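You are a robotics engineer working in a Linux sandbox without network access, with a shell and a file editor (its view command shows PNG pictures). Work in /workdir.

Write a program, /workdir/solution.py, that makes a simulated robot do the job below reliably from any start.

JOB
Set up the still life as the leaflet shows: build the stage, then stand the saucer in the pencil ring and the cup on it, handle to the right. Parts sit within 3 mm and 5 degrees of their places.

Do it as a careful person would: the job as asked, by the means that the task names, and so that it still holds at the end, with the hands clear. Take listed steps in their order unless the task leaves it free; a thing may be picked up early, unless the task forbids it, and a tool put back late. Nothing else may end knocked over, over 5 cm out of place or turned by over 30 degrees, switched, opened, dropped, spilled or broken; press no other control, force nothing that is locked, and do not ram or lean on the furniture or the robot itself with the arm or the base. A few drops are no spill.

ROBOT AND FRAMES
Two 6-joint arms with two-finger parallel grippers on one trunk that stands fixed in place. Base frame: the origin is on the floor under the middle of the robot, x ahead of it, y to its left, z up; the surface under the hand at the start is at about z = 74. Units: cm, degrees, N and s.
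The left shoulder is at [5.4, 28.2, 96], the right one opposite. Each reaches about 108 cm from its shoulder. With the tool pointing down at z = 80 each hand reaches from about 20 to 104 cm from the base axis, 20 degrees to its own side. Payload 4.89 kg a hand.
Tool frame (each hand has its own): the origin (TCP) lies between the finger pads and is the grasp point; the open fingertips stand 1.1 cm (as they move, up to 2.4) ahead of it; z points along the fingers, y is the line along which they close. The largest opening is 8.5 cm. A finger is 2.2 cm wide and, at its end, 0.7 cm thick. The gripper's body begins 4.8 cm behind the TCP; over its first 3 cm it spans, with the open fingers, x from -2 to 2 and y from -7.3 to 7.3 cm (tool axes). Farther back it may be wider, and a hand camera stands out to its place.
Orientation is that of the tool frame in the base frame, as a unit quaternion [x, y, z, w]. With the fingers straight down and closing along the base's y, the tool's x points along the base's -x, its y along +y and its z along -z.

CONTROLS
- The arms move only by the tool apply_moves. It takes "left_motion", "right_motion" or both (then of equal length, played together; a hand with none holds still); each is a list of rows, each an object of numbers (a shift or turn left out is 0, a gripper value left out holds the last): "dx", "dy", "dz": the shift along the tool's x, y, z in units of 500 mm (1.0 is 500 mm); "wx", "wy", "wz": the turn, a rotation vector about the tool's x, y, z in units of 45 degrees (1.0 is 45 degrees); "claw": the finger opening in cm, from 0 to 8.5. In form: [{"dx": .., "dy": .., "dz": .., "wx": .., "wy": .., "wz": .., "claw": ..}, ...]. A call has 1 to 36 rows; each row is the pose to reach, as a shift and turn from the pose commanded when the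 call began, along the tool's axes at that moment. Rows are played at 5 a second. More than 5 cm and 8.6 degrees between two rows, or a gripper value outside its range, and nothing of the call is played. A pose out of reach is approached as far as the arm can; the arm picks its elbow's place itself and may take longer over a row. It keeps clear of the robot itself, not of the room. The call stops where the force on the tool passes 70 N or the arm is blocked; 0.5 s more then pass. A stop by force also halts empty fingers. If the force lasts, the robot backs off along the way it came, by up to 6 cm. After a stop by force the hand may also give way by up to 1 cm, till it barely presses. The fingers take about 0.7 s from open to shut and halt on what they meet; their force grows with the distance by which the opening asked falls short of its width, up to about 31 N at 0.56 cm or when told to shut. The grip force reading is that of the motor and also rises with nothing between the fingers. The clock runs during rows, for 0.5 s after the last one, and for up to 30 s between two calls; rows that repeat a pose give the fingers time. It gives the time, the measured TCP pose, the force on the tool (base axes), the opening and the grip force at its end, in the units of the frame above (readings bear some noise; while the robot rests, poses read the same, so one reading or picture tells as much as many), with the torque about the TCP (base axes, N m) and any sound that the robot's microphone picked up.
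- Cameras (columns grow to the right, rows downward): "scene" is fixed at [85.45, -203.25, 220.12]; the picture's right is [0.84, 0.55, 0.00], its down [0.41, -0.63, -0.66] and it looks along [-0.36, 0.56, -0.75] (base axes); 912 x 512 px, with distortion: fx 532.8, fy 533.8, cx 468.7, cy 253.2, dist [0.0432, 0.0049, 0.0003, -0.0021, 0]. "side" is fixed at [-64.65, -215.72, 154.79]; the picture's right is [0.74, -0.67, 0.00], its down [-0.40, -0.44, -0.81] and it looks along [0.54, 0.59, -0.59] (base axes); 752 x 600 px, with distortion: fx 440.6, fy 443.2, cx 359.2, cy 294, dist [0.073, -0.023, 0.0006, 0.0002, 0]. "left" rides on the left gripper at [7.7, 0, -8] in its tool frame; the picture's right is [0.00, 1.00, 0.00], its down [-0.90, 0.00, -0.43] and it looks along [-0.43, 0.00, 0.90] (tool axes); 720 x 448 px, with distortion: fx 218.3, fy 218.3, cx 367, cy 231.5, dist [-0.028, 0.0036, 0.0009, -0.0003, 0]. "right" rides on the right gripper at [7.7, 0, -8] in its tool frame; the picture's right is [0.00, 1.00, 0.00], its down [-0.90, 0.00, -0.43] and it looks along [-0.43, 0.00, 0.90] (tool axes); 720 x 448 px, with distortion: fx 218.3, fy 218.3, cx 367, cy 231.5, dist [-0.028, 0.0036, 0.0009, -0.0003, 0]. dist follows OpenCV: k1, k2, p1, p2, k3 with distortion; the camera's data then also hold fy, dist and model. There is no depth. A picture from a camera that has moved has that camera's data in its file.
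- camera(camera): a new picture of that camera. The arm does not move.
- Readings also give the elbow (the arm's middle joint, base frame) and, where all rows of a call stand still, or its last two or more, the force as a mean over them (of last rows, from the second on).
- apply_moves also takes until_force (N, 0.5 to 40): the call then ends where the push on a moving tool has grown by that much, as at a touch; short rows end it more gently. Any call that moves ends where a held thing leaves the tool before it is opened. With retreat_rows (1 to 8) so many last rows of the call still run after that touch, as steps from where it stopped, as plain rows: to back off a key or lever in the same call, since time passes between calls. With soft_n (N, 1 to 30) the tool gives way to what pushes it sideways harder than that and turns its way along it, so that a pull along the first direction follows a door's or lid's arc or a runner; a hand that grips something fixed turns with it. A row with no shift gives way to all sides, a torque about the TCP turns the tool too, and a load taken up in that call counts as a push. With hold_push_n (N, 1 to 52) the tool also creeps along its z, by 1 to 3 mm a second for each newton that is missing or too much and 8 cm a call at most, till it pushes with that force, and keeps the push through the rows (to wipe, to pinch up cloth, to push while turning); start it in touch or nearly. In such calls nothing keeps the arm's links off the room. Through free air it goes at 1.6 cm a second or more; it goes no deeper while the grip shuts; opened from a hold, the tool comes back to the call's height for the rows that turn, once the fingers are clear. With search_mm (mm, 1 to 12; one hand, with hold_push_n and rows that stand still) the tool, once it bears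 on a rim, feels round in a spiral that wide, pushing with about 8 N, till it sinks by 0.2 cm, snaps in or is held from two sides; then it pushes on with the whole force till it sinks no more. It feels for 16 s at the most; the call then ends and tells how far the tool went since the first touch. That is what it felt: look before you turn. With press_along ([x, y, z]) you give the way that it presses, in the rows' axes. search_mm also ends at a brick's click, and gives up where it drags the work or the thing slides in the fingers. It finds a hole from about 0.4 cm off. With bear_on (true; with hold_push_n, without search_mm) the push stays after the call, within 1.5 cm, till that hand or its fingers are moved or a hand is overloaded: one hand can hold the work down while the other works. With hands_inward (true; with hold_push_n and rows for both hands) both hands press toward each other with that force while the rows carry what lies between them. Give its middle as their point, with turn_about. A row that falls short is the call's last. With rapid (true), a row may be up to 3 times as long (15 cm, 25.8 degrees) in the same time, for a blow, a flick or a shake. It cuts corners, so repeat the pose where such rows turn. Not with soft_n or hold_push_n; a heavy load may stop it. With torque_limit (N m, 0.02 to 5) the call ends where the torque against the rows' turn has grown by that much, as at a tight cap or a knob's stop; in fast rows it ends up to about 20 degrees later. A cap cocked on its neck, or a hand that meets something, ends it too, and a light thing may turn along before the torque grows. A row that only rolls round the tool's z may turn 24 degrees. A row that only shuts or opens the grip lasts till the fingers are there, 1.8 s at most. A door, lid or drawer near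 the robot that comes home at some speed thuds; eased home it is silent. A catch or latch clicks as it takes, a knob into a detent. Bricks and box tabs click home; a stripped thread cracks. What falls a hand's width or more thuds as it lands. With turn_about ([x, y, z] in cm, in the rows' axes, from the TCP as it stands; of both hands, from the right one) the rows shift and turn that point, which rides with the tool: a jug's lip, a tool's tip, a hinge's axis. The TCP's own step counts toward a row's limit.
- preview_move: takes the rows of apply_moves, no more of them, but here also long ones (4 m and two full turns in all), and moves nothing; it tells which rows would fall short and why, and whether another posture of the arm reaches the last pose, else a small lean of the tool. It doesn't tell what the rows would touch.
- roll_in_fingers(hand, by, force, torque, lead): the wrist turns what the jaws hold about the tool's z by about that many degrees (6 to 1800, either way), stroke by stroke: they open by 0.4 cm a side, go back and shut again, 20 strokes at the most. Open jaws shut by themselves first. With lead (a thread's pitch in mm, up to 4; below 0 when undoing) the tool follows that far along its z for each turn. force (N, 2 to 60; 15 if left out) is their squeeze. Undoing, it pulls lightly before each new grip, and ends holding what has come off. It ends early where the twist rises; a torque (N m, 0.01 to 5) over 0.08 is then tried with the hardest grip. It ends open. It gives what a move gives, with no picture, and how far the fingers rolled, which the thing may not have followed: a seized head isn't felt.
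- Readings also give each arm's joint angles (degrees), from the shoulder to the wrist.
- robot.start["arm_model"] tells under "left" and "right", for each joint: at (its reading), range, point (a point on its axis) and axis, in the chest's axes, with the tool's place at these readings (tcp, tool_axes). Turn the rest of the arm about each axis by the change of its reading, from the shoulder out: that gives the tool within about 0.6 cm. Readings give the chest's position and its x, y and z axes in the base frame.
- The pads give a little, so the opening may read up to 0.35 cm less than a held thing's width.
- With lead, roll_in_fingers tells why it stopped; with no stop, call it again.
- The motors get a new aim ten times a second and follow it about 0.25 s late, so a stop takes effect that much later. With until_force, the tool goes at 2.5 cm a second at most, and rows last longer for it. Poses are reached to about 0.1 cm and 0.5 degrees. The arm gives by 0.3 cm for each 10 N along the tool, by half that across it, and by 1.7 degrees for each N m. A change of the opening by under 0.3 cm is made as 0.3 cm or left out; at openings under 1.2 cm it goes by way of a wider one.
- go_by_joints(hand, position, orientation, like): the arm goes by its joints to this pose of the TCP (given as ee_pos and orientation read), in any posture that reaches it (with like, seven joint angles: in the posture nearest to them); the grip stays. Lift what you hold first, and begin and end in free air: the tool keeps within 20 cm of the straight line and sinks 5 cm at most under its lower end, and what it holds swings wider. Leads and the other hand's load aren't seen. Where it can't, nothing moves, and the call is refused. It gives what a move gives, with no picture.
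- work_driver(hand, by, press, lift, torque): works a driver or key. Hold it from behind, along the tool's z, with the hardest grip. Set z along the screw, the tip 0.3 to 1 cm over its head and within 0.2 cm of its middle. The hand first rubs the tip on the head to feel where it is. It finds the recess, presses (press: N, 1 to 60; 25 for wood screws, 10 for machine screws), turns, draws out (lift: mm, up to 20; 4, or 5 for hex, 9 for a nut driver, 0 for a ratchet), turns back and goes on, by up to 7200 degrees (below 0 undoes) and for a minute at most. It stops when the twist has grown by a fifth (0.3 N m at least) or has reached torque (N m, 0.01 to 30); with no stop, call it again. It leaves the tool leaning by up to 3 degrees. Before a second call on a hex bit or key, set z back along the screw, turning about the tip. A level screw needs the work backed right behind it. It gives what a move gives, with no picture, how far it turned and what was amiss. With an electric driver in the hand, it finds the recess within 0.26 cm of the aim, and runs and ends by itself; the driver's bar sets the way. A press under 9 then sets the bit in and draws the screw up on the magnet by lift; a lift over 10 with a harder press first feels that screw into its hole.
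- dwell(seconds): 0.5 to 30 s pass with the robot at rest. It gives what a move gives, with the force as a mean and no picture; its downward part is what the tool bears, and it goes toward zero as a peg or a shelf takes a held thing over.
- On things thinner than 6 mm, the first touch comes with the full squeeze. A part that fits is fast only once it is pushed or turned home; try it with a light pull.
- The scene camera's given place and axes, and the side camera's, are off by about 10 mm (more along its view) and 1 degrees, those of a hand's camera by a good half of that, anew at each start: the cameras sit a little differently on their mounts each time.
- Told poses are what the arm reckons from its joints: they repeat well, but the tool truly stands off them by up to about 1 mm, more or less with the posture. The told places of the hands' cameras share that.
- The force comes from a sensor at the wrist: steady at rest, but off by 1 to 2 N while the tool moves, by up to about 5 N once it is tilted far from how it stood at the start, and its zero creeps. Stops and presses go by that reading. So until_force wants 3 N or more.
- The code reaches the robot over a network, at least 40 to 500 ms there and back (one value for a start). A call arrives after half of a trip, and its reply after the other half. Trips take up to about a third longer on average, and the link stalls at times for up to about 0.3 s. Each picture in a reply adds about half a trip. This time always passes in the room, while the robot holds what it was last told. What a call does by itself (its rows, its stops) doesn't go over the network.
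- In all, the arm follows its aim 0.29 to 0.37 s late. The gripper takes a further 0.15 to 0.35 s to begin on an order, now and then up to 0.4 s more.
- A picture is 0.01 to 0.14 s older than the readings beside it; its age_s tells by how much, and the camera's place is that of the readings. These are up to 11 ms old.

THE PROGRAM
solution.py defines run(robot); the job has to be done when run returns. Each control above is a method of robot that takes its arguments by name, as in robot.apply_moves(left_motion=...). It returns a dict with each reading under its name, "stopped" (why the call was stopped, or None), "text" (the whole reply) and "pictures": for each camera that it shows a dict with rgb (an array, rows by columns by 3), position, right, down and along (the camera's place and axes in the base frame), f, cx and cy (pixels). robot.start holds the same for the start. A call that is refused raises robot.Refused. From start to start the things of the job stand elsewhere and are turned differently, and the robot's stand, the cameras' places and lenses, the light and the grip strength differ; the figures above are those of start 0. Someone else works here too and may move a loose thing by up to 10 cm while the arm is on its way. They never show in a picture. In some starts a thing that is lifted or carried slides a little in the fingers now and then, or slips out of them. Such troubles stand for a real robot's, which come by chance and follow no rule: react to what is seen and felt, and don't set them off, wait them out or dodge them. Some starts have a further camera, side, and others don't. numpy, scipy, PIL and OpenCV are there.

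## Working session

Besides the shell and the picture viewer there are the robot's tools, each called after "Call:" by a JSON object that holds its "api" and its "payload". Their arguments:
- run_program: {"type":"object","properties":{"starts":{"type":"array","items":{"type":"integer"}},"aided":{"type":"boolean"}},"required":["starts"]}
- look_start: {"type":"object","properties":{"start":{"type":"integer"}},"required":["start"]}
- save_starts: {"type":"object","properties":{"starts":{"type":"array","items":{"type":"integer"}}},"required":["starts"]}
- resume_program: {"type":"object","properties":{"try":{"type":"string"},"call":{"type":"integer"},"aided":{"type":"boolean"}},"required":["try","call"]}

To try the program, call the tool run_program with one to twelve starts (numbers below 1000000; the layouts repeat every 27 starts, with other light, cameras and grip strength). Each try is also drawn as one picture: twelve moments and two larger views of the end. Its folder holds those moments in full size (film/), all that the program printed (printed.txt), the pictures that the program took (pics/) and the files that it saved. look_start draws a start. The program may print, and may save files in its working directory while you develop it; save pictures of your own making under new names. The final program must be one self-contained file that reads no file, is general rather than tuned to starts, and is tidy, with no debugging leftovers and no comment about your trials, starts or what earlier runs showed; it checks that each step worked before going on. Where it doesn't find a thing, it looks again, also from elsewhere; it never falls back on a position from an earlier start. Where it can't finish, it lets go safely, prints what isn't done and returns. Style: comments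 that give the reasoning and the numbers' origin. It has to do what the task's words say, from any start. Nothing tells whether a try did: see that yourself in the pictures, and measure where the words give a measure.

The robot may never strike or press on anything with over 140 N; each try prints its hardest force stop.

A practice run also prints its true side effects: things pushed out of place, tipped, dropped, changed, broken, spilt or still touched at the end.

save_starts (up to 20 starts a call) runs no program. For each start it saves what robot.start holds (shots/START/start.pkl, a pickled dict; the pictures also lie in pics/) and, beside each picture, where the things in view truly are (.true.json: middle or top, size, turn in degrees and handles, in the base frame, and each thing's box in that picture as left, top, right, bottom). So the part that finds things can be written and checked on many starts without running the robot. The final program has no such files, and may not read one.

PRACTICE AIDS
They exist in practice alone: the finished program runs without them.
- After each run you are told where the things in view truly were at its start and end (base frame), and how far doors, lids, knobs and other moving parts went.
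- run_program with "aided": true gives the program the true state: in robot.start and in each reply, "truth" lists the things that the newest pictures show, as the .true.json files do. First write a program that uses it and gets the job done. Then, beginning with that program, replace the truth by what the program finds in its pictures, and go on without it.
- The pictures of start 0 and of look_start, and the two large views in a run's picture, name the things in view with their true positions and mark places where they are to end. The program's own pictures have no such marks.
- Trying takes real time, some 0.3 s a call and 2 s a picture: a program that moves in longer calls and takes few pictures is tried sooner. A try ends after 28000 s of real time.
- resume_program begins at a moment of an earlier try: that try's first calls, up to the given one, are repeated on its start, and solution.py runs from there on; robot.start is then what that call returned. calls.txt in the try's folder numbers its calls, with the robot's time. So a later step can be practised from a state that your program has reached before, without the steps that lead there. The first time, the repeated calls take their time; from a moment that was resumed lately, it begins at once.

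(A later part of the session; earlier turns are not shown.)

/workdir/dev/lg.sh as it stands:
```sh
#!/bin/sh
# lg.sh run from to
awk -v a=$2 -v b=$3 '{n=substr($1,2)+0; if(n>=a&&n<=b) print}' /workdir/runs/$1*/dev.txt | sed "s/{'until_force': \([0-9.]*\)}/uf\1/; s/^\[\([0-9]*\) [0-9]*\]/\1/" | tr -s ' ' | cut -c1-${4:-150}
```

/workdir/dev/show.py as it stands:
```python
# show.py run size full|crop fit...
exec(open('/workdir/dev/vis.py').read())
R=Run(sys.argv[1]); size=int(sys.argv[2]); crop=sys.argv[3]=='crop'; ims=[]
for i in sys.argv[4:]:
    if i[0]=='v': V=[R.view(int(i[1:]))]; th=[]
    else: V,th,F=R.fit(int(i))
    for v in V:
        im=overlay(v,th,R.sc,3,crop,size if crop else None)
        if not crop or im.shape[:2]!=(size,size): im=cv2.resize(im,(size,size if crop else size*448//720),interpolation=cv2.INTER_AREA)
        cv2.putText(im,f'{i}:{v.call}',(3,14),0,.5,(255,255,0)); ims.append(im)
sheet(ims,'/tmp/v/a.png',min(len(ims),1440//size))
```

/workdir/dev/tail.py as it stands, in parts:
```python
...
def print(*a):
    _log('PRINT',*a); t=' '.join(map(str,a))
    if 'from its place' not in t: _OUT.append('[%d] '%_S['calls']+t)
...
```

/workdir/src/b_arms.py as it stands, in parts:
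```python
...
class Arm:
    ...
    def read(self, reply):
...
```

```bash
cd /workdir && sed -n 150,590p src/c_vision.py
```

```text
        point, along, side = apply(thing.pose, point), along @ axes, side @ axes
        sight = unit(eye - point)
        clear = point + 0.1 * sight + 0.02 * side * (kind != MARK)[:, None]
        seen = view.shows(point) & (np.abs((along * sight).sum(1)) < 0.985) & ~solids.hide(eye, clear)
        self.view, self.thing, self.point, self.kind = view, thing, point[seen], kind[seen]
        self.offsets = np.arange(-reach, reach + 0.1, 0.5)
        if not seen.any():
            return
        pixel = view.pixels(self.point)
        slope = (view.pixels(self.point[:, None] + 0.01 * np.eye(3)) - pixel[:, None]) / 0.01
        tangent = unit((along[seen, :, None] * slope).sum(1))
        normal = tangent[:, ::-1] * [1, -1]
        normal *= np.where(((side[seen, :, None] * slope).sum(1) * normal).sum(1) < 0, -1, 1)[:, None]
        # Pixels along the normal for each cm that the point shifts.
        self.gain = (slope * normal[:, None]).sum(2)
        steps = np.arange(-reach - 2.5, reach + 2.6, 0.5)
        self.scan(pixel[:, None] + steps[:, None] * normal[:, None], tangent[:, None], by_colour)

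    def scan(self, path, tangent, by_colour):
        """Find the steps in colour along the paths, and how well each suits its edge (0 to 1)."""
        def sample(image, at):
            return cv2.remap(image, at.astype(np.float32), None, cv2.INTER_LINEAR,
                             borderMode=cv2.BORDER_REPLICATE)

        rgb = sum(sample(self.view.rgb, path + k * tangent) for k in (-1, 0, 1)) / 3
        # The lens blurs light, not grey levels, so the steepest place is sought in light.
        light = (rgb / 255) ** GAMMA
        steep = length(light[:, 6:-2] - light[:, 2:-6])
        before, here, after = steep[:, :-2], steep[:, 1:-1], steep[:, 2:]
        self.fine = 0.25 * (after - before) / np.maximum(2 * here - before - after, 1e-9)
        change = np.log(rgb[:, 7:-3] + 25) - np.log(rgb[:, 3:-7] + 25)
        contrast = (change ** 2).sum(2)
        self.merit = ((here > before) & (here >= after)) * contrast / (contrast + 0.12 ** 2)
        own = sample(self.view.masks[self.thing.shape.colour].view(np.uint8), path)
        inside, outside = np.maximum(own[:, :-10], own[:, 2:-8]), own[:, 10:]
        suits = (1 - self.thing.shape.trust * (1 - inside)) * (1 - 0.4 * outside)
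        self.merit *= np.choose(self.kind[:, None], [
            change.sum(2) < 0, suits if by_colour else 0.8, 0.4])

    def rates(self, centre):
        """Pixels that each edge moves for a cm of shift and a degree of turn about a centre."""
        return np.c_[self.gain, np.radians(np.cross(self.point - centre, self.gain))]

    def nearest(self, width):
        """For each edge the best step near it: its offset in pixels and its merit."""
        best = (self.merit * np.exp(-0.5 * (self.offsets / width) ** 2)).argmax(1)
        rows = np.arange(len(best))
        return self.offsets[best] + np.clip(self.fine[rows, best], -0.3, 0.3), self.merit[rows, best]


def edges_of(things, views, scene, reach):
    solids = scene.screens()
    found = (Edges(view, thing, solids, reach, not scene.shades(thing))
             for view in views for thing in things)
    return [edges for edges in found if len(edges.point)]


def support(things, views, scene):
    """How well the views bear out the things' poses (0 to 1)."""
    merits = [np.zeros(0)]
    for edges in edges_of(things, views, scene, 2):
        offset, merit = edges.nearest(1.0)
        merits.append((merit * np.exp(-0.5 * offset ** 2))[edges.kind != CREASE])
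    merits = np.concatenate(merits)
    # A few points can match by chance, so they count for less.
    return merits.sum() / (len(merits) + 20)


class Body:
    """Things that move as one in a fit, and how unsure their pose is (cm and degrees)."""

    def __init__(self, things, sideways, upward, tilt, yaw, centre=None):
        self.things = things
        self.centre = things[0].middle if centre is None else centre
        self.doubt = np.array([sideways, sideways, upward, tilt, tilt, yaw], float) + 1e-3
        self.moved = np.zeros(6)

    def move(self, step):
        motion = shift(step[:3]) @ turn(step[3:], self.centre)
        for thing in self.things:
            thing.pose = motion @ thing.pose
        self.centre = self.centre + step[:3]
        self.moved += step

    def snap(self, views, scene, reach=18):
        """Move to where most edges meet a step, by a random search that narrows down."""
        found = edges_of(self.things, views, scene, reach)
        if not found:
            return
        merit = np.pad(np.vstack([edges.merit for edges in found]), ((0, 0), (12, 12)))
        rates = 2 * np.vstack([edges.rates(self.centre) for edges in found])
        keep = RANDOM.permutation(len(merit))[:500]
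        merit, rates = merit[keep].astype(np.float32), rates[keep].astype(np.float32)
        columns = merit.shape[1]
        best = np.zeros((1, 6))
        for scale in 0.7 ** np.arange(9):
            width = 2 + 4 * scale
            soft = np.minimum(cv2.GaussianBlur(merit, (25, 1), width) * 2.5 * width, 1).ravel()
            steps = np.vstack([best, RANDOM.choice(best, 500)
                               + RANDOM.normal(size=(500, 6)) * self.doubt * scale])
            index = np.clip(steps.astype(np.float32) @ rates.T + columns / 2, 0, columns - 1)
            score = soft[index.astype(np.int32) + columns * np.arange(len(merit))].mean(1)
            score -= 0.003 * (((steps + self.moved) / self.doubt) ** 2).sum(1)
            best = steps[np.argsort(-score)[:15]]
        self.move(best[0])


def fit(bodies, views, scene, snap=True):
    """Fit the bodies' edges to the views, by robust Gauss-Newton steps.

    Each view may be off by what the arm's reckoning allows (0.5 mm, 0.1 degree). Things seen
    in one picture share that error, so their poses against each other come out much finer.
    """
    for body in bodies if snap else ():
        body.snap(views, scene)
    doubt = np.concatenate([body.doubt for body in bodies] + [[0.05] * 3 + [0.1] * 3] * len(views))
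    nudges = np.zeros((len(views), 6))
    for width in (2.0, 1.4, 1.0, 0.8):
        matrix = np.diag(doubt ** -2)
        pull = -matrix @ np.concatenate([body.moved for body in bodies] + list(nudges))
        for i, body in enumerate(bodies):
            for edges in edges_of(body.things, views, scene, 4):
                offset, merit = edges.nearest(width)
                rates = np.zeros((len(offset), len(doubt) // 6, 6))
                rates[:, i] = edges.rates(body.centre)
                in_camera = edges.rates(edges.view.eye).reshape(-1, 3) @ edges.view.pose[:3, :3]
                rates[:, len(bodies) + views.index(edges.view)] = -in_camera.reshape(-1, 6)
                rates = rates.reshape(len(offset), -1)
                weighted = rates.T * merit / (1 + (offset / width) ** 2) ** 2
                matrix += weighted @ rates
                pull += weighted @ offset
        steps = np.linalg.solve(matrix, pull).reshape(-1, 6)
        for body, step in zip(bodies, steps):
            body.move(step)
        nudges += steps[len(bodies):]
        for view, nudge in zip(views, nudges):
            view.nudge = shift(nudge[:3]) @ turn(nudge[3:])
    supports = [support(body.things, views, scene) for body in bodies]
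    for view in views:
        view.nudge = np.eye(4)
    return supports


class Silhouette:
    """Where a view shows a colour that none of the known things accounts for."""

    WAYS = ring(16)[:, :2].T

    def __init__(self, view, colour, scene, sought):
        self.view = view
        known = [t for t in scene.known() if t is not sought]
        # Blurred edges of the orange panel look brown, and china is white or stone by its light.
        family = {"any", colour, dict(white="stone", stone="white", brown="orange").get(colour)}
        alike = [t for t in known if family & {t.shape.colour, *t.shape.patches}]
        beside = ~scene.on_bench(view.meet(view.lens.coarse_rays, BENCH_Z), margin=-3)
        taken = view.cover(alike) | view.lens.enlarge(beside)
        arms = view.lens.enlarge(np.isfinite(view.arm_depth))
        self.unsure = taken | arms | view.cover(t for t in known if t in scene.parts)
        # Thin streaks count only next to a solid patch, as the cup's handle is.
        mask = view.masks[colour] & ~taken
        mask &= widen(~widen(~mask, 2), 25 if colour == "stone" else 4)
        self.spots = np.argwhere(mask)[:, ::-1].astype(float)
        self.gap, self.blob = cv2.distanceTransformWithLabels((~mask).view(np.uint8), cv2.DIST_L2, 3)
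        self.extents = np.full((self.blob.max() + 1, 16), -np.inf)
        rim = mask & widen(~mask, 1)
        np.maximum.at(self.extents, self.blob[rim], np.argwhere(rim)[:, ::-1] @ self.WAYS)

    def misfit(self, points, whole):
        """For each set of points, the share that lies off the colour: in sight, and hidden.

        A point counts in full from 1.5 cm off. Colour that sticks out beyond the points counts
        too, if they stand for the whole thing.
        """
        lens, local = self.view.lens, apply(inverse(self.view.pose), points)
        pixels = lens.pixels(local)
        scale = np.abs(local[..., 2]).mean(1, keepdims=True) / lens.focus[0] / 1.5
        off = np.where(lens.holds(pixels), np.minimum(1, lens.look_up(self.gap, pixels) * scale), 1)
        hidden = lens.look_up(self.unsure, pixels) | ~lens.holds(pixels)
        cost = (off * ~hidden).mean(1)
        if whole:
            centre = pixels.mean(1)
            beyond = self.extents[lens.look_up(self.blob, centre)] - (pixels @ self.WAYS).max(1)
            on_blob = lens.look_up(self.gap, centre) * scale[:, 0] < 1
            cost += on_blob * np.clip((beyond - 1) * scale, 0, 0.5).mean(1)
        return cost, (off * hidden).mean(1)


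def climb(poses, cost, lever, may_tilt):
    """Improve the best of the poses by ever smaller random steps; the worst drop out."""
    costs = cost(poses)
    for scale in 1.5 * 0.84 ** np.arange(15):
        poses = poses[np.argsort(costs)[:int(5 + 14 * scale)]]
        tries = np.repeat(poses, 24, 0)
        steps = RANDOM.normal(size=(len(tries), 6)) * scale * (RANDOM.random((len(tries), 6)) < 0.5)
        steps[::24] = 0
        axes = tries[:, :3, :3]
        if may_tilt:
            turned = axes @ rotations(np.degrees(steps[:, 3:] / lever))
        else:
            turned = rotations(np.degrees(steps[:, 3:] * Z / lever.max())) @ axes
        tries = frames(turned, place(tries) + (axes @ steps[:, :3, None])[..., 0])
        table = cost(tries).reshape(-1, 24)
        poses, costs = tries[24 * np.arange(len(table)) + table.argmin(1)], table.min(1)
    return poses[np.argsort(costs)]


def guesses(thing, views, scene, may_tilt):
    """Poses at which the thing would show its colours where the views do.

    There is one for each way in which it can lie on a level top, and one in which it may lean.
    """
    shape, middle = thing.shape, thing.shape.middle
    hull = spread(shape.hull, 48)
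    clues = [(Silhouette(view, colour, scene, thing), points - middle)
             for colour, points in (shape.patches or {shape.colour: hull}).items() for view in views]
    ground = solids_of(t for t in scene.known() if t not in (thing, scene.backdrop))
    hull = hull[:24] - middle
    lever = np.maximum(length(hull[:, None] * (1 - np.eye(3))).max(0), 2)

    def cost(poses):
        afloat = np.abs(ground.distance(carried(poses, hull)).min(1))
        wrong, hidden = np.swapaxes([clue.misfit(carried(poses, points), not shape.patches)
                                     for clue, points in clues], 0, 1)
        # No view may speak against the pose, and one at least has to show the thing.
        return ((wrong + 0.05 * hidden).mean(0) + 0.6 * (wrong + hidden).min(0)
                + 0.06 * np.maximum(afloat - 0.1, 0) + ~scene.on_bench(place(poses)))

    def seeds(rest, clue):
        count = 1500 // len(views)
        height = BENCH_Z + RANDOM.choice([0, BOARD_HEIGHT], count) - apply(rest, hull)[:, 2].min()
        at = clue.view.meet(clue.view.lens.rays(RANDOM.choice(clue.spots, count)), height)
        return frames(rotations(RANDOM.uniform(0, 360, (count, 1)) * Z) @ rest[:3, :3], at)

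    telling = [clue for clue, _ in clues[-len(views):] if len(clue.spots)]
    if not telling:
        return []
    groups = [climb(np.concatenate([seeds(rest, clue) for clue in telling]), cost, lever, False)
              for rest in shape.rests]
    groups.append(climb(np.concatenate(groups), cost, lever, may_tilt))
    best = np.array([poses[0] for poses in groups])
    return list(best[cost(best) < 0.55] @ shift(-middle))


def seek(thing, views, scene, may_tilt=True):
    """Find a thing anywhere in the views, set its pose and tell how well that is borne out."""
    def fitted(pose, doubt=1.0):
        thing.pose = pose
        body = Body([thing], *doubt * np.array([0.5, 0.4, 8 * may_tilt, 8]))
        # Other things being equal, it is not upside down.
        return fit([body], views, scene)[0] - 0.05 * (thing.pose[2, 2] < -0.7), thing.pose

    def as_it_is(pose):
        thing.pose = pose
        return support([thing], views, scene), pose

    def best(results, count):
        return sorted(results, key=lambda result: -result[0])[:count]

    likely = scene.haunts(thing) + ([] if thing.pose is None else [thing.pose])
    results = [fitted(pose) for pose in guesses(thing, views, scene, may_tilt)]
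    results += [fitted(pose, 0.5) for pose in likely]
    # A fit can settle on a pose that is end for end, and then leans a little to make up for it.
    for _, pose in best(results, 3):
        for variant in (pose, scene.laid_flat(thing.shape, pose)):
            doubles = best((as_it_is(variant @ double) for double in thing.shape.doubles), 2)
            results += [fitted(double, 0.4) for _, double in doubles]
    (quality, thing.pose), = best(results + [(0.0, None)], 1)
    return quality


def has_gone(thing, views, scene):
    """Whether the views look at the thing's known place and do not show its colour there."""
    shape, screens = thing.shape, scene.screens(without=[thing])
    inner = shape.middle + 0.7 * (spread(shape.hull, 20) - shape.middle)
    hits = []
    for view, (colour, points) in itertools.product(views, (shape.patches or {shape.colour: inner}).items()):
        points = apply(thing.pose, points)
        points = points[view.shows(points) & ~screens.hide(view.eye, points) & (length(points - view.eye) < 60)]
        hits.extend(view.lens.look_up(widen(view.masks[colour], 3), view.pixels(points)))
    if len(hits) <= 10 or np.mean(hits) >= shape.trust - 0.1:
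        return False
    # Shade and glare change a colour, but they leave the edges.
    return support([thing], views, scene) < 0.5


def pose_error(pose, goal, shape):
    """How far the thing's farthest point is from where the nearest twin of the goal has it."""
    points = apply(pose, shape.hull)
    return min(((length(points - apply(goal @ twin, shape.hull)).max(), goal @ twin)
                for twin in shape.twins), key=lambda result: result[0])


def calibrate(arm, sightings):
    """Set the camera's mount from the floor's pose as each of several views has it.

    The floor lies level and still, so the mount is the one that makes all views agree.
    Returns the floor's pose and each view's remaining error in pixels.
    """
    marks = np.vstack([SOCKETS, PENCIL_RING + 9 * ring(12)])
    seen = [view.pixels(apply(pose, marks)) for view, pose in sightings]

    def unpack(x):
        return shift(x[:3]) @ turn(x[3:6]), level(x[6:9], x[9])

    def errors(x):
        mount, floor = unpack(x)
        return np.array([arm.lens.pixels(apply(inverse(view.told @ mount) @ floor, marks)) - pixels
                         for (view, _), pixels in zip(sightings, seen)])

    last = sightings[-1][1]
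    # The mount is off by about 0.5 cm and 0.5 degree, which is worth a pixel of error.
    x = least_squares(lambda x: np.r_[errors(x).ravel(), x[:6]], np.r_[np.zeros(6), place(last), yaw_of(last)],
                      loss="soft_l1").x
    arm.mount, floor = unpack(x)
    return floor, np.sqrt((errors(x) ** 2).mean((1, 2)))


def rectangle(views, colour, allowed=None):
    """The rectangle on the bench's level that holds all large patches of a colour.

    Its pose has the long side as x, toward the robot's right.
    """
    x, y = np.mgrid[30:140, -100:100]
    grid = np.dstack([x, y, np.full(x.shape, BENCH_Z + BOARD_HEIGHT / 2)])
    image = np.any([view.lens.look_up(view.masks[colour], view.pixels(grid)) & view.shows(grid)
                    for view in views], 0)
    if allowed:
        image &= allowed(grid, margin=3)
    image = cv2.morphologyEx(image.view(np.uint8), cv2.MORPH_OPEN, np.ones((3, 3), np.uint8))
    _, labels, stats, _ = cv2.connectedComponentsWithStats(image)
    large = (labels > 0) & (stats[labels, cv2.CC_STAT_AREA] > 60)
    if large.sum() < 800:
        raise Trouble("the bench and the work board are not in view")
    corners = cv2.boxPoints(cv2.minAreaRect(grid[large][:, :2].astype(np.float32)))
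    short, long = sorted([corners[1] - corners[0], corners[2] - corners[1]], key=length)
    yaw = np.degrees(np.arctan2(long[1], long[0])) % 180 - 180
    return level([*corners.mean(0), BENCH_Z], yaw), length(long) / 2, length(short) / 2


class Scene:
    """All that stands before the robot, as far as it has been found."""

    def __init__(self):
        self.bench = Thing("bench", Shape("bench"))
        self.board = Thing("work board", board_shape())
        self.backdrop = Thing("shirt and leaflet", backdrop_shape())
        self.floor = Thing("stage floor", floor_shape())
        self.posts = [Thing("post", post_shape()) for _ in SOCKETS]
        self.back_panel = Thing("orange back panel", panel_shape(18.2, "orange"))
        self.side_panel = Thing("black side panel", panel_shape(14.2, "black"))
        self.long_rail = Thing("long cap rail", rail_shape(SPAN_X, lap_below=True))
        self.short_rail = Thing("short cap rail", rail_shape(SPAN_Y, lap_below=False))
        self.saucer = Thing("saucer", saucer_shape())
        self.cup = Thing("cup", cup_shape())
        self.parts = [*self.posts, self.back_panel, self.side_panel, self.long_rail,
                      self.short_rail, self.saucer, self.cup]
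        self.mounted = []   # the parts that are in their places

    def known(self):
        things = [self.bench, self.board, self.backdrop, self.floor, *self.parts]
        return [thing for thing in things if thing.pose is not None]

    def stage(self):
        return [self.floor, *self.mounted]

    def loose(self):
        return [part for part in self.parts if part not in self.mounted]

    def wall(self):
        """The bench's left end stands against a wall."""
        return self.bench.pose @ shift(-(self.bench.shape.boxes[0][1][0] + 11) * X), [10, 150, 150]

    def seats(self, part):
        """Where the leaflet has a part, in the floor's frame; a post may take any free socket."""
        if part in self.posts:
            sockets = zip(SOCKETS, apply(self.floor.pose, SOCKETS))
            return [shift(local) for local, at in sockets
                    if all(length(post.at - at) > 2 for post in self.mounted if post is not part)]
        return [{self.back_panel: shift(SPAN_Y * Y),
                 self.side_panel: level(-SPAN_X * X, 90),
                 self.long_rail: shift([0, SPAN_Y, POST_HEIGHT]),
                 self.short_rail: level([-SPAN_X, 0, POST_HEIGHT], -90),
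                 self.saucer: shift(PENCIL_RING),
                 self.cup: shift(PENCIL_RING + SAUCER_WELL * Z)}[part]]

    def goals(self, part):
        return [self.floor.pose @ seat @ twin for seat in self.seats(part) for twin in part.shape.twins]

    def racks(self):
        """Where the board holds the posts and the panels ready."""
        racked = [shift([x, 10, 2.1]) for x in (-25, -32, -39)]
        racked += [shift([31, 12.9, 0]), level([-19.9, -5, 0], 90)]
        return dict(zip(self.parts, self.board.pose @ np.array(racked)))

    def haunts(self, thing):
        """The free places that could hold a part up off the ground: its rack and its seats."""
        if thing not in self.parts or self.floor.pose is None:
            return []
        alike = self.posts if thing in self.posts else [thing]
        poses = [pose for part, pose in self.racks().items() if part in alike]
        poses += [self.floor.pose @ seat for seat in self.seats(thing)]
        taken = [part.at for part in alike if part is not thing and part.pose is not None]
        return [pose for pose in poses if all(length(place(pose) - at) > 2 for at in taken)]

    def laid_flat(self, shape, pose):
        """The pose, tipped over its lowest point onto a face and put on the nearest top."""
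        axes, hull = np.vstack([pose[:3, :3].T, -pose[:3, :3].T]), apply(pose, shape.hull)
        flat = turn(swing(axes[axes[:, 2].argmax()], Z), hull[hull[:, 2].argmin()]) @ pose
        tops = self.board.at[2] + np.array([-BOARD_HEIGHT, 0, FLOOR_HEIGHT])
        return shift(min(tops - apply(flat, shape.hull)[:, 2].min(), key=abs) * Z) @ flat

    def settle(self, thing):
        """A low thing that is within 3.5 mm of lying flat on a top does lie flat on it."""
        flat = self.laid_flat(thing.shape, thing.pose)
        hull = apply(flat, thing.shape.hull)
        if np.ptp(hull[:, 2]) < 5.5 and length(hull - thing.hull).max() < 0.35:
            thing.pose = flat

    def shades(self, thing):
        """Whether a thing is china between the stage's walls, which darken and tint it."""
        return (thing in (self.saucer, self.cup) and self.side_panel in self.mounted
                and length(thing.at - self.floor.at) < 12)

    def screens(self, without=()):
        """What can hide an edge: all but the slabs of bench and board, which lie under all."""
        return Solids(box for thing in self.known() if thing not in (self.backdrop, *without)
                      for box in thing.boxes()[thing in (self.bench, self.board):])

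    def on_bench(self, points, margin=0.0):
        local = apply(inverse(self.bench.pose), points)[..., :2]
        return (np.abs(local) < self.bench.shape.boxes[0][1][:2] - margin).all(-1)

    def find_ground(self, views):
        self.bench.pose, half_x, half_y = rectangle(views, "bench")
        self.bench.shape = Shape("bench")
        self.bench.shape.block([-half_x, -half_y, -4], [half_x, half_y, 0], edges=False)
        self.board.pose = shift(BOARD_HEIGHT * Z) @ rectangle(views, "grey", self.on_bench)[0]
        fit([Body([self.board], 1.5, 0.3, 0, 1.5)], views, self)
        self.backdrop.pose = self.board.pose
```

```bash
cd /workdir && ls runs | tail -15 && grep -n "=== mount" runs/014_start17*/dev.txt | head -8
```

```text
012_start3
012_start8
013_start12
014_start11
014_start12
014_start13
014_start15
014_start16
014_start17
014_start2
014_start4
014_start5
014_start6
014_start7
014_start9
30:[43 118] === mount post
70:[112 300] === mount post
87:[137 358] === mount post
104:[164 429] === mount orange back panel
136:[228 604] === mount orange back panel
143:[250 664] === mount orange back panel
150:[272 724] === mount orange back panel
157:[294 784] === mount orange back panel
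```

```bash
cd /workdir && dev/lg.sh 014_start17 164 230 190; echo; grep -n "=== mount" runs/014_start6*/dev.txt | sed -n 5,6p
```

```text
164 fit#47 [163, 164] [0.5 0.73] post2 err [-0.04 0.09 0.03] [-0.1 0. -0.3] floor err [0.13 0.1 0.04] [-0. -0. 0.5]
164 PRINT the post is 0.7 mm aside, 0.9 mm up and 0.3 degrees from its place
164 === mount orange back panel
170 fit#48 [167, 170] [0.59] orange err [0.06 0.01 0.01] [-0. 2.3 -0.7]
170 grasp right [ 95.18 -31.62 90.01] z [ 0.01 0.5 -0.86] x [-0.05 0.86 0.5 ] skew 4
171 r 4 2.4 [ 93.05 -36.74 96.48] F [ 0.5 1.1 -0.9] T [-0.19 0.08 -0.03] gap 2.43 
175 r 12 uf8 [ 95.14 -31.59 89.96] F [-1.2 0.7 1.5] T [-0.15 -0.18 -0.09] gap 2.43 
176 r 4 0 [ 94.92 -31.56 89.95] F [-5.2 0.1 2.4] T [-0.1 0.3 -0.16] gap 0.45 
177 r 9 uf30 [ 95.1 -31.53 93.48] F [-1.1 0.4 1. ] T [-0.07 -0.17 -0.09] gap 0.38 
183 fit#49 [180, 182, 183] [0.74] floor err [0.17 0.1 0.04] [-0. -0. 0.6]
183 fit#50 [180, 182, 183] [0.62] orange err [-0.09 0.12 0.24] [0.5 0.5 0.6]
183 fit#51 [180, 182, 183] [0.61 0.85 0.68 0.65 0.61] orange err [-0.07 0.09 0.26] [0.5 0.5 0.6] floor err [0.18 0.09 0.04] [-0. -0. 0.5]
190 aligned [0.02 0.01 0.03] at [83.34 -7.74 92.58]
191 r 9 uf4 [ 82.94 -0.24 108.35] F [-1.4 1. 1.3] T [-0.25 -0.21 -0.09] gap 0.38 stopped in row 6 (right hand): the force on the tool changed
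197 aligned [-0.05 -0.03 -0.04] at [83.4 -7.74 92.58]
198 r 9 uf4 [ 83.07 -0.18 108.28] F [-1.3 0.7 1.3] T [-0.15 -0.2 -0.09] gap 0.38 stopped in row 7 (right hand): the force on the tool changed
201 aligned [ 0.02 -0.01 0.01] at [83.28 -7.74 92.58]
202 r 9 uf4 [ 82.94 -0.37 107.99] F [-1.4 0.7 1. ] T [-0.16 -0.2 -0.08] gap 0.38 
203 aligned [-0.02 0.02 0.03] at [82.46 10.25 92.58]
204 r 9 uf4 [ 82.97 -0.65 107.25] F [-1.7 0.3 4.7] T [ 0.14 -0.2 -0.09] gap 0.38 
205 r 9 uf15 [ 82.9 0.31 107.16] F [-1.4 -3. 7.5] T [ 0.19 -0.22 -0.1 ] gap 0.38 
206 r 30 uf20 [82.95 0.06 93.91] F [-0.6 -6.3 14.7] T [ 0.01 -0.1 -0.13] gap 0.38 
207 r 16 uf8 [83.04 -0.11 93.76] F [-0.9 -0.2 1.8] T [-0.12 -0.13 -0.09] gap 0.38 stopped in row 7 (right hand): the force on the tool changed
208 PRINT once more: the orange back panel does not go home
214 fit#52 [211, 213, 214] [0.14] floor err [-1.85 -2.69 0.04] [ -0. -0. -15.2]
214 seek#53 stage floor [211, 213, 214] 0.66 floor err [ 0.16 0.08 -0.01] [-0. 0. 0.1]
214 fit#54 [211, 213, 214] [0.14] orange err [ 0.33 -5.7 -2.74] [-2.8 -0.5 -0.2]
214 PRINT once more: the orange back panel does not sit in the fingers as it did
215 PRINT trouble: there is no clear way for the right arm
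216 r 36 uf4 [ 82.99 0.48 100.41] F [-1.3 0.9 1.3] T [-0.23 -0.21 -0.09] gap 0.38 
217 r 36 uf4 [83.01 0.38 92.27] F [-1.5 0.1 1.4] T [-0.22 -0.24 -0.12] gap 0.38 stopped in row 29 (right hand): the force on the tool change
218 r 4 2.4 [82.92 0.37 92.29] F [-1.4 0.2 1.6] T [-0.09 -0.21 -0.1 ] gap 2.4 
228 fit#55 [223, 224, 227, 228] [0.57] board err [ 0.05 -0.04 0.04] [ 0. -0. -0.4]
228 seek#56 orange back panel [223, 224, 227, 228] 0.14 orange err [10.43 2.89 7.17] [ 1.5 -1.1 -52.1]
228 === mount orange back panel

108:[173 434] === mount black side panel
139:[221 556] === mount long cap rail
```

```bash
cd /workdir && sed -n 1,150p src/c_vision.py
```

```text
# --------------------------------------------------------------------------------- vision

GAMMA = 1.8     # from grey levels to light, as the cameras' blurred edges show it


def widen(mask, by):
    return cv2.dilate(mask.view(np.uint8), np.ones((2 * by + 1, 2 * by + 1), np.uint8)) > 0


class Lens:
    """From a camera's frame to its pixels and back, with OpenCV's distortion."""

    def __init__(self, picture):
        self.focus = np.array([picture["f"], picture.get("fy", picture["f"])])
        self.centre = np.array([picture["cx"], picture["cy"]])
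        self.dist = np.array(picture.get("dist", np.zeros(5)), float)
        self.size = np.array(picture["rgb"].shape[1::-1])
        columns, rows = np.meshgrid(*(np.arange(1.5, n + 1.5, 4) for n in self.size))
        self.coarse_rays = self.rays(np.dstack([columns, rows]))

    def rays(self, pixels):
        flat = ((pixels - self.centre) / self.focus).reshape(-1, 1, 2)
        flat = cv2.undistortPoints(flat, np.eye(3), self.dist).reshape(pixels.shape)
        return unit(np.concatenate([flat, np.ones_like(flat[..., :1])], -1))

    def pixels(self, points):
        """Points behind the camera come out far outside the picture."""
        x, y, z = np.moveaxis(points, -1, 0)
        z = np.maximum(z, 0.3 * np.hypot(x, y) + 1e-9)
        x, y = x / z, y / z
        k1, k2, p1, p2, k3 = self.dist
        r2 = x * x + y * y
        scale = 1 + r2 * (k1 + r2 * (k2 + r2 * k3)) + 2 * (p1 * y + p2 * x)
        return np.stack([x * scale + p2 * r2, y * scale + p1 * r2], -1) * self.focus + self.centre

    def holds(self, pixels, border=3):
        column, row = pixels[..., 0], pixels[..., 1]
        return ((np.minimum(column, row) > border) & (column < self.size[0] - 1 - border)
                & (row < self.size[1] - 1 - border))

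    def look_up(self, image, pixels, coarseness=1):
        index = (np.clip(pixels + 0.5, 0, self.size - 1) / coarseness).astype(int)
        return image[index[..., 1], index[..., 0]]

    def enlarge(self, coarse):
        return coarse.repeat(4, 0).repeat(4, 1)[:self.size[1], :self.size[0]]

    def depth_of(self, centres, radii):
        """A coarse picture of how far off the nearest of some spheres is."""
        ahead = centres[:, 2] > -radii
        centres, radii = centres[ahead], radii[ahead]
        along = (self.coarse_rays @ centres.T).astype(np.float32)
        hit = (along > 0) & (along ** 2 > length(centres) ** 2 - radii ** 2)
        return np.where(hit, along - radii, np.inf).min(2)

    def shows(self, points, depth):
        """Which points lie in the picture and in front of such spheres."""
        pixels = self.pixels(points)
        return self.holds(pixels) & (length(points) < self.look_up(depth, pixels, 4))


class View:
    """A hand camera's picture, with where it was taken from and what the arms hide in it."""

    def __init__(self, arm, other, picture):
        self.arm, self.lens, self.told = arm, arm.lens, told_pose(picture)
        self.rgb = cv2.GaussianBlur(np.asarray(picture["rgb"], np.float32), (0, 0), 0.6)
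        self.nudge = np.eye(4)      # how far the arm's reckoning is off in this posture
        (own, own_radii), (far, far_radii) = (a.spheres(a.pose, a.gap) for a in (arm, other))
        centres = apply(inverse(self.pose), np.vstack([own[0, :-2], far[0]]))
        self.arm_depth = self.lens.depth_of(centres, np.r_[own_radii[:-2], far_radii] + 0.15)
        self.masks = self.sort_colours()

    @property
    def pose(self):
        return self.told @ self.arm.mount @ self.nudge

    @property
    def eye(self):
        return place(self.pose)

    def pixels(self, points):
        return self.lens.pixels(apply(inverse(self.pose), points))

    def shows(self, points):
        return self.lens.shows(apply(inverse(self.pose), points), self.arm_depth)

    def meet(self, rays, height):
        """Where rays of the camera's frame come down to a height."""
        rays = rays @ self.pose[:3, :3].T
        return self.eye + rays * ((height - self.eye[2]) / np.minimum(rays[..., 2], -1e-3))[..., None]

    def sort_colours(self):
        """A mask for each material.

        The tones are log(R/G), log(G/B) and log(G), less those of the grey work board, which
        takes out the camera's cast and exposure. The limits lie between the materials' tones.
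        """
        red, green, blue = cv2.split(np.log(cv2.GaussianBlur(self.rgb, (0, 0), 0.6) + 4))
        tones = np.dstack([red - green, green - blue, green])
        if self.arm.grey is None:
            # The board is by far the largest thing of a neutral colour under the hand.
            below = self.meet(self.lens.coarse_rays, BENCH_Z) - place(self.arm.pose)
            coarse = tones[::4, ::4][length(below[..., :2]) < 28]
            neutral = coarse[(np.abs(coarse[:, :2]) < 0.22).all(1) & (coarse[:, 2] > 4)]
            if len(neutral) < 300:
                raise Trouble("the work board is not in view")
            some = RANDOM.choice(neutral, 300)
            alike = (np.abs(some - some[:, None]) < [0.02, 0.02, 0.15]).all(2)
            self.arm.grey = np.median(some[alike[alike.sum(1).argmax()]], 0)
        u, v, light = cv2.split(tones - self.arm.grey)
        warmth, redness = u + v, u - v
        ground = (np.hypot(u, v) < 0.03) | (np.hypot(u - 0.2, v - 0.3) < 0.03)
        ground &= np.abs(light) < 0.35
        if ground.sum() > 5000:
            light -= np.median(light[ground])
        black = (light < -0.95) & (warmth < 0.48)
        pale = (warmth < 0.26) & (v < 0.16) & ~black
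        white = pale & (light > 0.21)
        bench = (np.abs(warmth - 0.5) < 0.14) & (redness < -0.06) & (light > -0.6)
        grey = (np.abs(warmth) < 0.085) & (np.abs(redness) < 0.07) & ~white & ~black
        # Where the board's edge blurs into the bench, it has the tone of china in the shade.
        seam = widen(bench, 3) & widen(~widen(~grey, 1), 3)
        # A rail's shaded side has the warm tone that the bench throws on it.
        ruddy = (warmth <= 1.0) & (redness > -0.025) | (light < -1.0) & (redness < 0.05)
        return dict(
            black=black & (u > 0.03), white=white, bench=bench, grey=grey,
            stone=white | pale & ~grey & ~seam & (warmth > 0) & (np.abs(redness) < 0.07),
            orange=(warmth > 1.0) & (redness > 0.05),
            brown=ruddy & (warmth > 0.22) & (light < 0.05) & ~black,
            pine=(warmth > 0.6) & (redness < -0.04))

    def cover(self, things):
        """The pixels that things take up, with a margin."""
        image = np.zeros(self.rgb.shape[:2], np.uint8)
        for thing in things:
            points = apply(inverse(self.pose), thing.hull)
            points = points[points[:, 2] > 0.3 * length(points)]
            if len(points) > 2:
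                cv2.fillConvexPoly(image, cv2.convexHull(self.lens.pixels(points).astype(np.int32)), 1)
        return widen(image, 3)


class Edges:
    """What a view shows across a thing's model edges, up to `reach` pixels to either side."""

    def __init__(self, view, thing, solids, reach, by_colour):
        eye, axes = view.eye, thing.pose[:3, :3].T
        point, along, side, kind = thing.shape.outline(apply(inverse(thing.pose), eye))
        point, along, side = apply(thing.pose, point), along @ axes, side @ axes
```

```bash
cd /workdir && ls runs/014_start17/ runs/014_start17/film; ls runs/014_start17/pics | grep png | sed -n '50,75p' | tr '\n' ' '; dev/lg.sh 014_start6 186 221 170
```

```text
runs/014_start17/:
calls.txt
dev.txt
film
film.png
log.pkl
pics
printed.txt
solution.py

runs/014_start17/film:
00_0s.png
01_45s.png
02_79s.png
03_113s.png
04_166s.png
05_238s.png
06_300s.png
07_425s.png
08_598s.png
09_784s.png
10_871s.png
11_1001s.png
209_right.png 220_left.png 222_left.png 223_right.png 253_left.png 255_left.png 256_right.png 266_left.png 267_right.png 271_left.png 272_right.png 275_left.png 276_right.png 279_left.png 280_right.png 284_left.png 285_right.png 290_left.png 291_right.png 294_left.png 295_right.png 299_left.png 300_right.png 303_left.png 304_right.png 307_left.png 190 fit#51 [187, 189, 190] [0.69] floor err [ 0.15 -0.04 0.06] [-0. -0. 0.3]
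190 fit#52 [187, 189, 190] [0.76] black err [-0.04 -0. 0.18] [-0.3 0.1 0.3]
190 fit#53 [187, 189, 190] [0.73 0.81 0.59 0.6 0.52] black err [-0.02 0.03 0.14] [-0. -0.1 0.2] floor err [ 0.16 -0.02 0.06] [-0. -0. 0.3]
193 aligned [0.03 0.03 0.02] at [80.5 11.98 92.6 ]
194 l 9 uf4 [ 74.46 11.74 106.5 ] F [ 0.6 0.8 -0.8] T [-0.12 0.05 0.02] gap 0.4 
195 aligned [0.01 0.02 0. ] at [66.55 11.18 92.55]
196 l 9 uf4 [ 74.64 11.73 105.37] F [ 0.3 0.6 -1.1] T [-0.12 0.04 0.03] gap 0.4 
197 l 9 uf15 [ 73.64 11.58 105.43] F [ 0.8 0.3 -0.9] T [-0.06 0.11 0.02] gap 0.4 
198 l 29 uf20 [73.61 11.54 92.48] F [-3.5 0.5 8.9] T [-0.03 -0.12 0.04] gap 0.4 
199 l 18 uf8 [73.62 11.51 92.47] F [-0.2 0.5 0.7] T [-0.08 -0.05 0.02] gap 0.4 stopped in row 6 (left hand): the force on the tool changed 
200 PRINT once more: the black side panel does not go home
207 fit#54 [203, 206, 207] [0.69] floor err [ 0.14 -0.02 0.06] [-0. -0. 0.3]
207 fit#55 [203, 206, 207] [0.79] black err [ 0.06 -0.02 0.1 ] [ 0.2 -0.1 0.4]
207 fit#56 [203, 206, 207] [0.78 0.83 0.66 0.51 0.56] black err [ 0.08 -0.03 0.14] [ 0.2 -0.1 0.3] floor err [ 0.12 -0.01 0.06] [-0. -0. 0.2]
211 aligned [0.02 0.01 0.06] at [80.5 11.99 92.6 ]
212 l 9 uf4 [ 74.36 11.66 107.55] F [ 0.5 0.4 -0.4] T [-0.06 0.03 0.02] gap 0.4 
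213 aligned [ 0.03 -0.01 -0.04] at [66.51 11.19 92.55]
214 l 9 uf4 [ 74.69 11.64 106.53] F [ 0.3 0.5 -0.9] T [-0.09 0.02 0.04] gap 0.4 
215 l 9 uf15 [ 73.54 11.59 106.46] F [ 0.5 0.5 -0.5] T [-0.06 0.05 0.01] gap 0.4 
216 l 29 uf20 [73.61 11.62 93.12] F [ 0.1 0.4 -0.3] T [-0.07 -0.01 0.01] gap 0.4 
217 l 13 uf8 [73.58 11.59 92.46] F [0. 0.5 0.8] T [-0.06 -0.08 0.03] gap 0.4 stopped in row 12 (left hand): the force on the tool changed
218 l 4 2.4 [73.59 11.59 92.46] F [0. 0.1 0.1] T [-0.03 -0.01 0.01] gap 2.39 
221 fit#57 [220, 221] [0.51 0.64] black err [ 0.06 -0.01 0.08] [ 0.3 -0. 0.1] floor err [0.14 0.01 0.06] [-0. 0. 0.2]
221 PRINT the black side panel is 0.3 mm aside, 0.2 mm up and 0.3 degrees from its place
221 === mount long cap rail
```

```bash
cd /workdir && python3 dev/show.py 014_start17 460 full 54 && cat dev/taps.py
```

```text
import glob,re,sys,collections,numpy as np
S=collections.defaultdict(list); Fz=collections.defaultdict(list); E=collections.defaultdict(list)
for d in sorted(sum((glob.glob('/workdir/runs/'+a+'*/dev.txt') for a in sys.argv[1:]),[])):
    L=open(d).read().splitlines(); part=None; seq=''
    for i,l in enumerate(L):
        if '=== mount' in l: part=l.split('mount ')[1].split()[0]
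        m=re.findall(r'err \[([^]]*)\]',l)
        if len(m)==2 and 'aligned' in ' '.join(L[i+1:i+3]): E[part].append(np.array(m[0].split(),float)-np.array(m[1].split(),float))
        if 'aligned' in L[i-1] and "'until_force': " in l and part not in('cup','saucer'): seq+='x' if 'stopped' in l else 'o'
        if ("'until_force': 15" in l or 'does not go in' in l) and seq: S[part].append(seq); seq=''
        if "'until_force': 20" in l: Fz[part].append(round(float(re.search(r'F \[([^]]*)\]',l)[1].split()[2])))
for k in S: print(k,dict(collections.Counter(S[k])),Fz[k] if k in('orange','black') else '')
for k in E: print(k,'rel err mean',np.mean(E[k],0).round(2),'sd',np.std(E[k],0).round(2))
```

View /tmp/v/a.png

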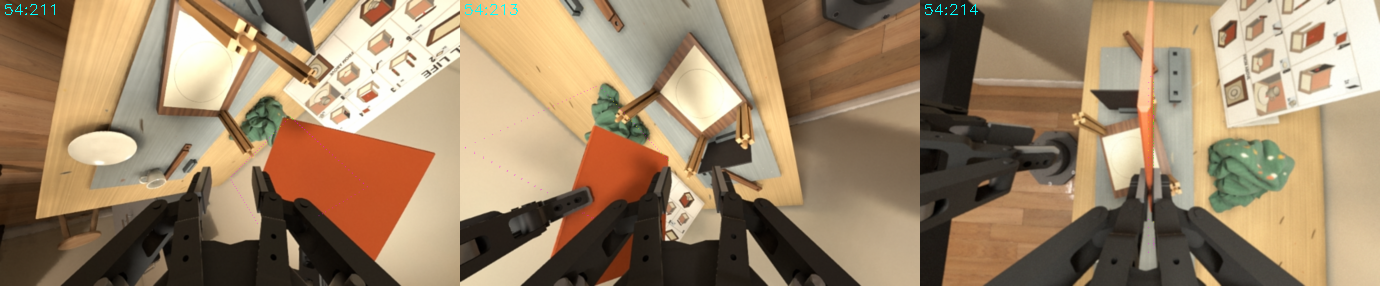

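```bash
cd /workdir && sed -n '200,203p' runs/014_start17/calls.txt | cut -c1-200; cat > /tmp/tapf.py <<'E'
import glob,re,sys,collections,numpy as np
np.set_printoptions(precision=2,suppress=True,linewidth=200)
R=collections.defaultdict(list)
for d in sorted(sum((glob.glob('/workdir/runs/'+a+'*/dev.txt') for a in sys.argv[1:]),[])):
    L=open(d).read().splitlines(); part=None; seq=[]
    for i,l in enumerate(L):
        if '=== mount' in l: part=l.split('mount ')[1].split()[0]; seq=[]
        if 'once more' in l: seq=[]
        m=re.search(r'F \[([^]]*)\] T \[([^]]*)\]',l)
        if not m: continue
        v=np.array((m[1]+' '+m[2]).split(),float)
        if 'aligned' in L[i-1] and part not in('cup','saucer'): seq.append(v)
        if "'until_force': 15" in l and seq:
            R[part].append((seq[-1][2]-seq[0][2],np.linalg.norm(seq[-1][3:]-seq[0][3:]),v[2]-seq[0][2],np.linalg.norm(v[:2]-seq[0][:2]),np.linalg.norm(v[3:]-seq[0][3:]),seq[0][2]))
for k,v in R.items():
    v=np.array(v); print(k,len(v))
    for j,n in enumerate(['tap dFz','tap dT','lev dFz','lev dFxy','lev dT','F0']): print('  ',n,np.sort(v[:,j])[[0,len(v)//2]],np.sort(v[:,j])[-6:])
E
python3 /tmp/tapf.py 011 012 013 014
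```

```text
200 513.4 s apply_moves
201 514.9 s apply_moves
202 517.5 s apply_moves
203 518.9 s apply_moves
post 65
   tap dFz [-1.5  0. ] [0. 0. 0. 0. 0. 0.]
   tap dT [0. 0.] [0.   0.   0.   0.   0.03 0.04]
   lev dFz [-3.4  0. ] [0.7 0.7 0.9 0.9 1.1 1.3]
   lev dFxy [0.1  0.85] [1.68 1.7  1.77 1.8  1.9  2.1 ]
   lev dT [0.01 0.1 ] [0.23 0.24 0.24 0.24 0.27 0.29]
   F0 [-1.8 -0.2] [1.2 1.4 1.5 1.7 1.7 1.9]
orange 21
   tap dFz [-0.9  0.1] [0.4 0.5 0.6 0.9 1.2 3.4]
   tap dT [0.03 0.07] [0.09 0.1  0.11 0.11 0.18 0.39]
   lev dFz [-0.8 -0.2] [0.1 0.1 0.2 0.4 0.4 6.2]
   lev dFxy [0.   0.45] [0.61 0.71 0.78 1.02 1.12 4.  ]
   lev dT [0.01 0.07] [0.1  0.11 0.12 0.14 0.15 0.44]
   F0 [-1.6 -0.3] [0.3 0.3 0.5 1.3 1.4 2. ]
black 21
   tap dFz [-1.3  0.1] [0.3 0.3 0.3 0.3 0.3 0.4]
   tap dT [0.01 0.07] [0.09 0.11 0.14 0.15 0.15 0.19]
   lev dFz [-1.4 -0.2] [0.3 0.3 0.3 0.3 0.4 0.5]
   lev dFxy [0.1 0.7] [0.81 0.91 0.92 1.06 1.17 1.39]
   lev dT [0.01 0.08] [0.11 0.14 0.15 0.18 0.2  0.23]
   F0 [-1.3 -0.6] [-0.2 -0.1 -0.1  0.3  0.5  0.7]
long 20
   tap dFz [-0.7  0.1] [0.3 0.3 0.4 0.4 0.6 1.1]
   tap dT [0.01 0.07] [0.09 0.1  0.1  0.12 0.14 0.2 ]
   lev dFz [-1.  -0.2] [0.  0.1 0.2 0.3 0.4 0.4]
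   lev dFxy [0.   0.45] [0.57 0.71 0.8  0.89 1.1  1.28]
   lev dT [0.03 0.07] [0.1  0.11 0.11 0.12 0.13 0.15]
   F0 [-1.4 -0.2] [0.3 0.7 0.7 0.7 0.8 1.3]
short 19
   tap dFz [-1.1  0.2] [1.1 1.7 1.7 1.7 1.8 2.1]
   tap dT [0.02 0.07] [0.12 0.13 0.14 0.15 0.15 0.17]
   lev dFz [-1.7 -0.3] [-0.1  0.   0.   0.1  0.1  0.4]
   lev dFxy [0.   0.42] [0.7  0.72 0.81 0.89 1.   1.3 ]
   lev dT [0.02 0.07] [0.09 0.1  0.11 0.15 0.15 0.17]
   F0 [-1.2 -0.1] [0.2 0.3 0.3 0.4 0.5 0.7]
```

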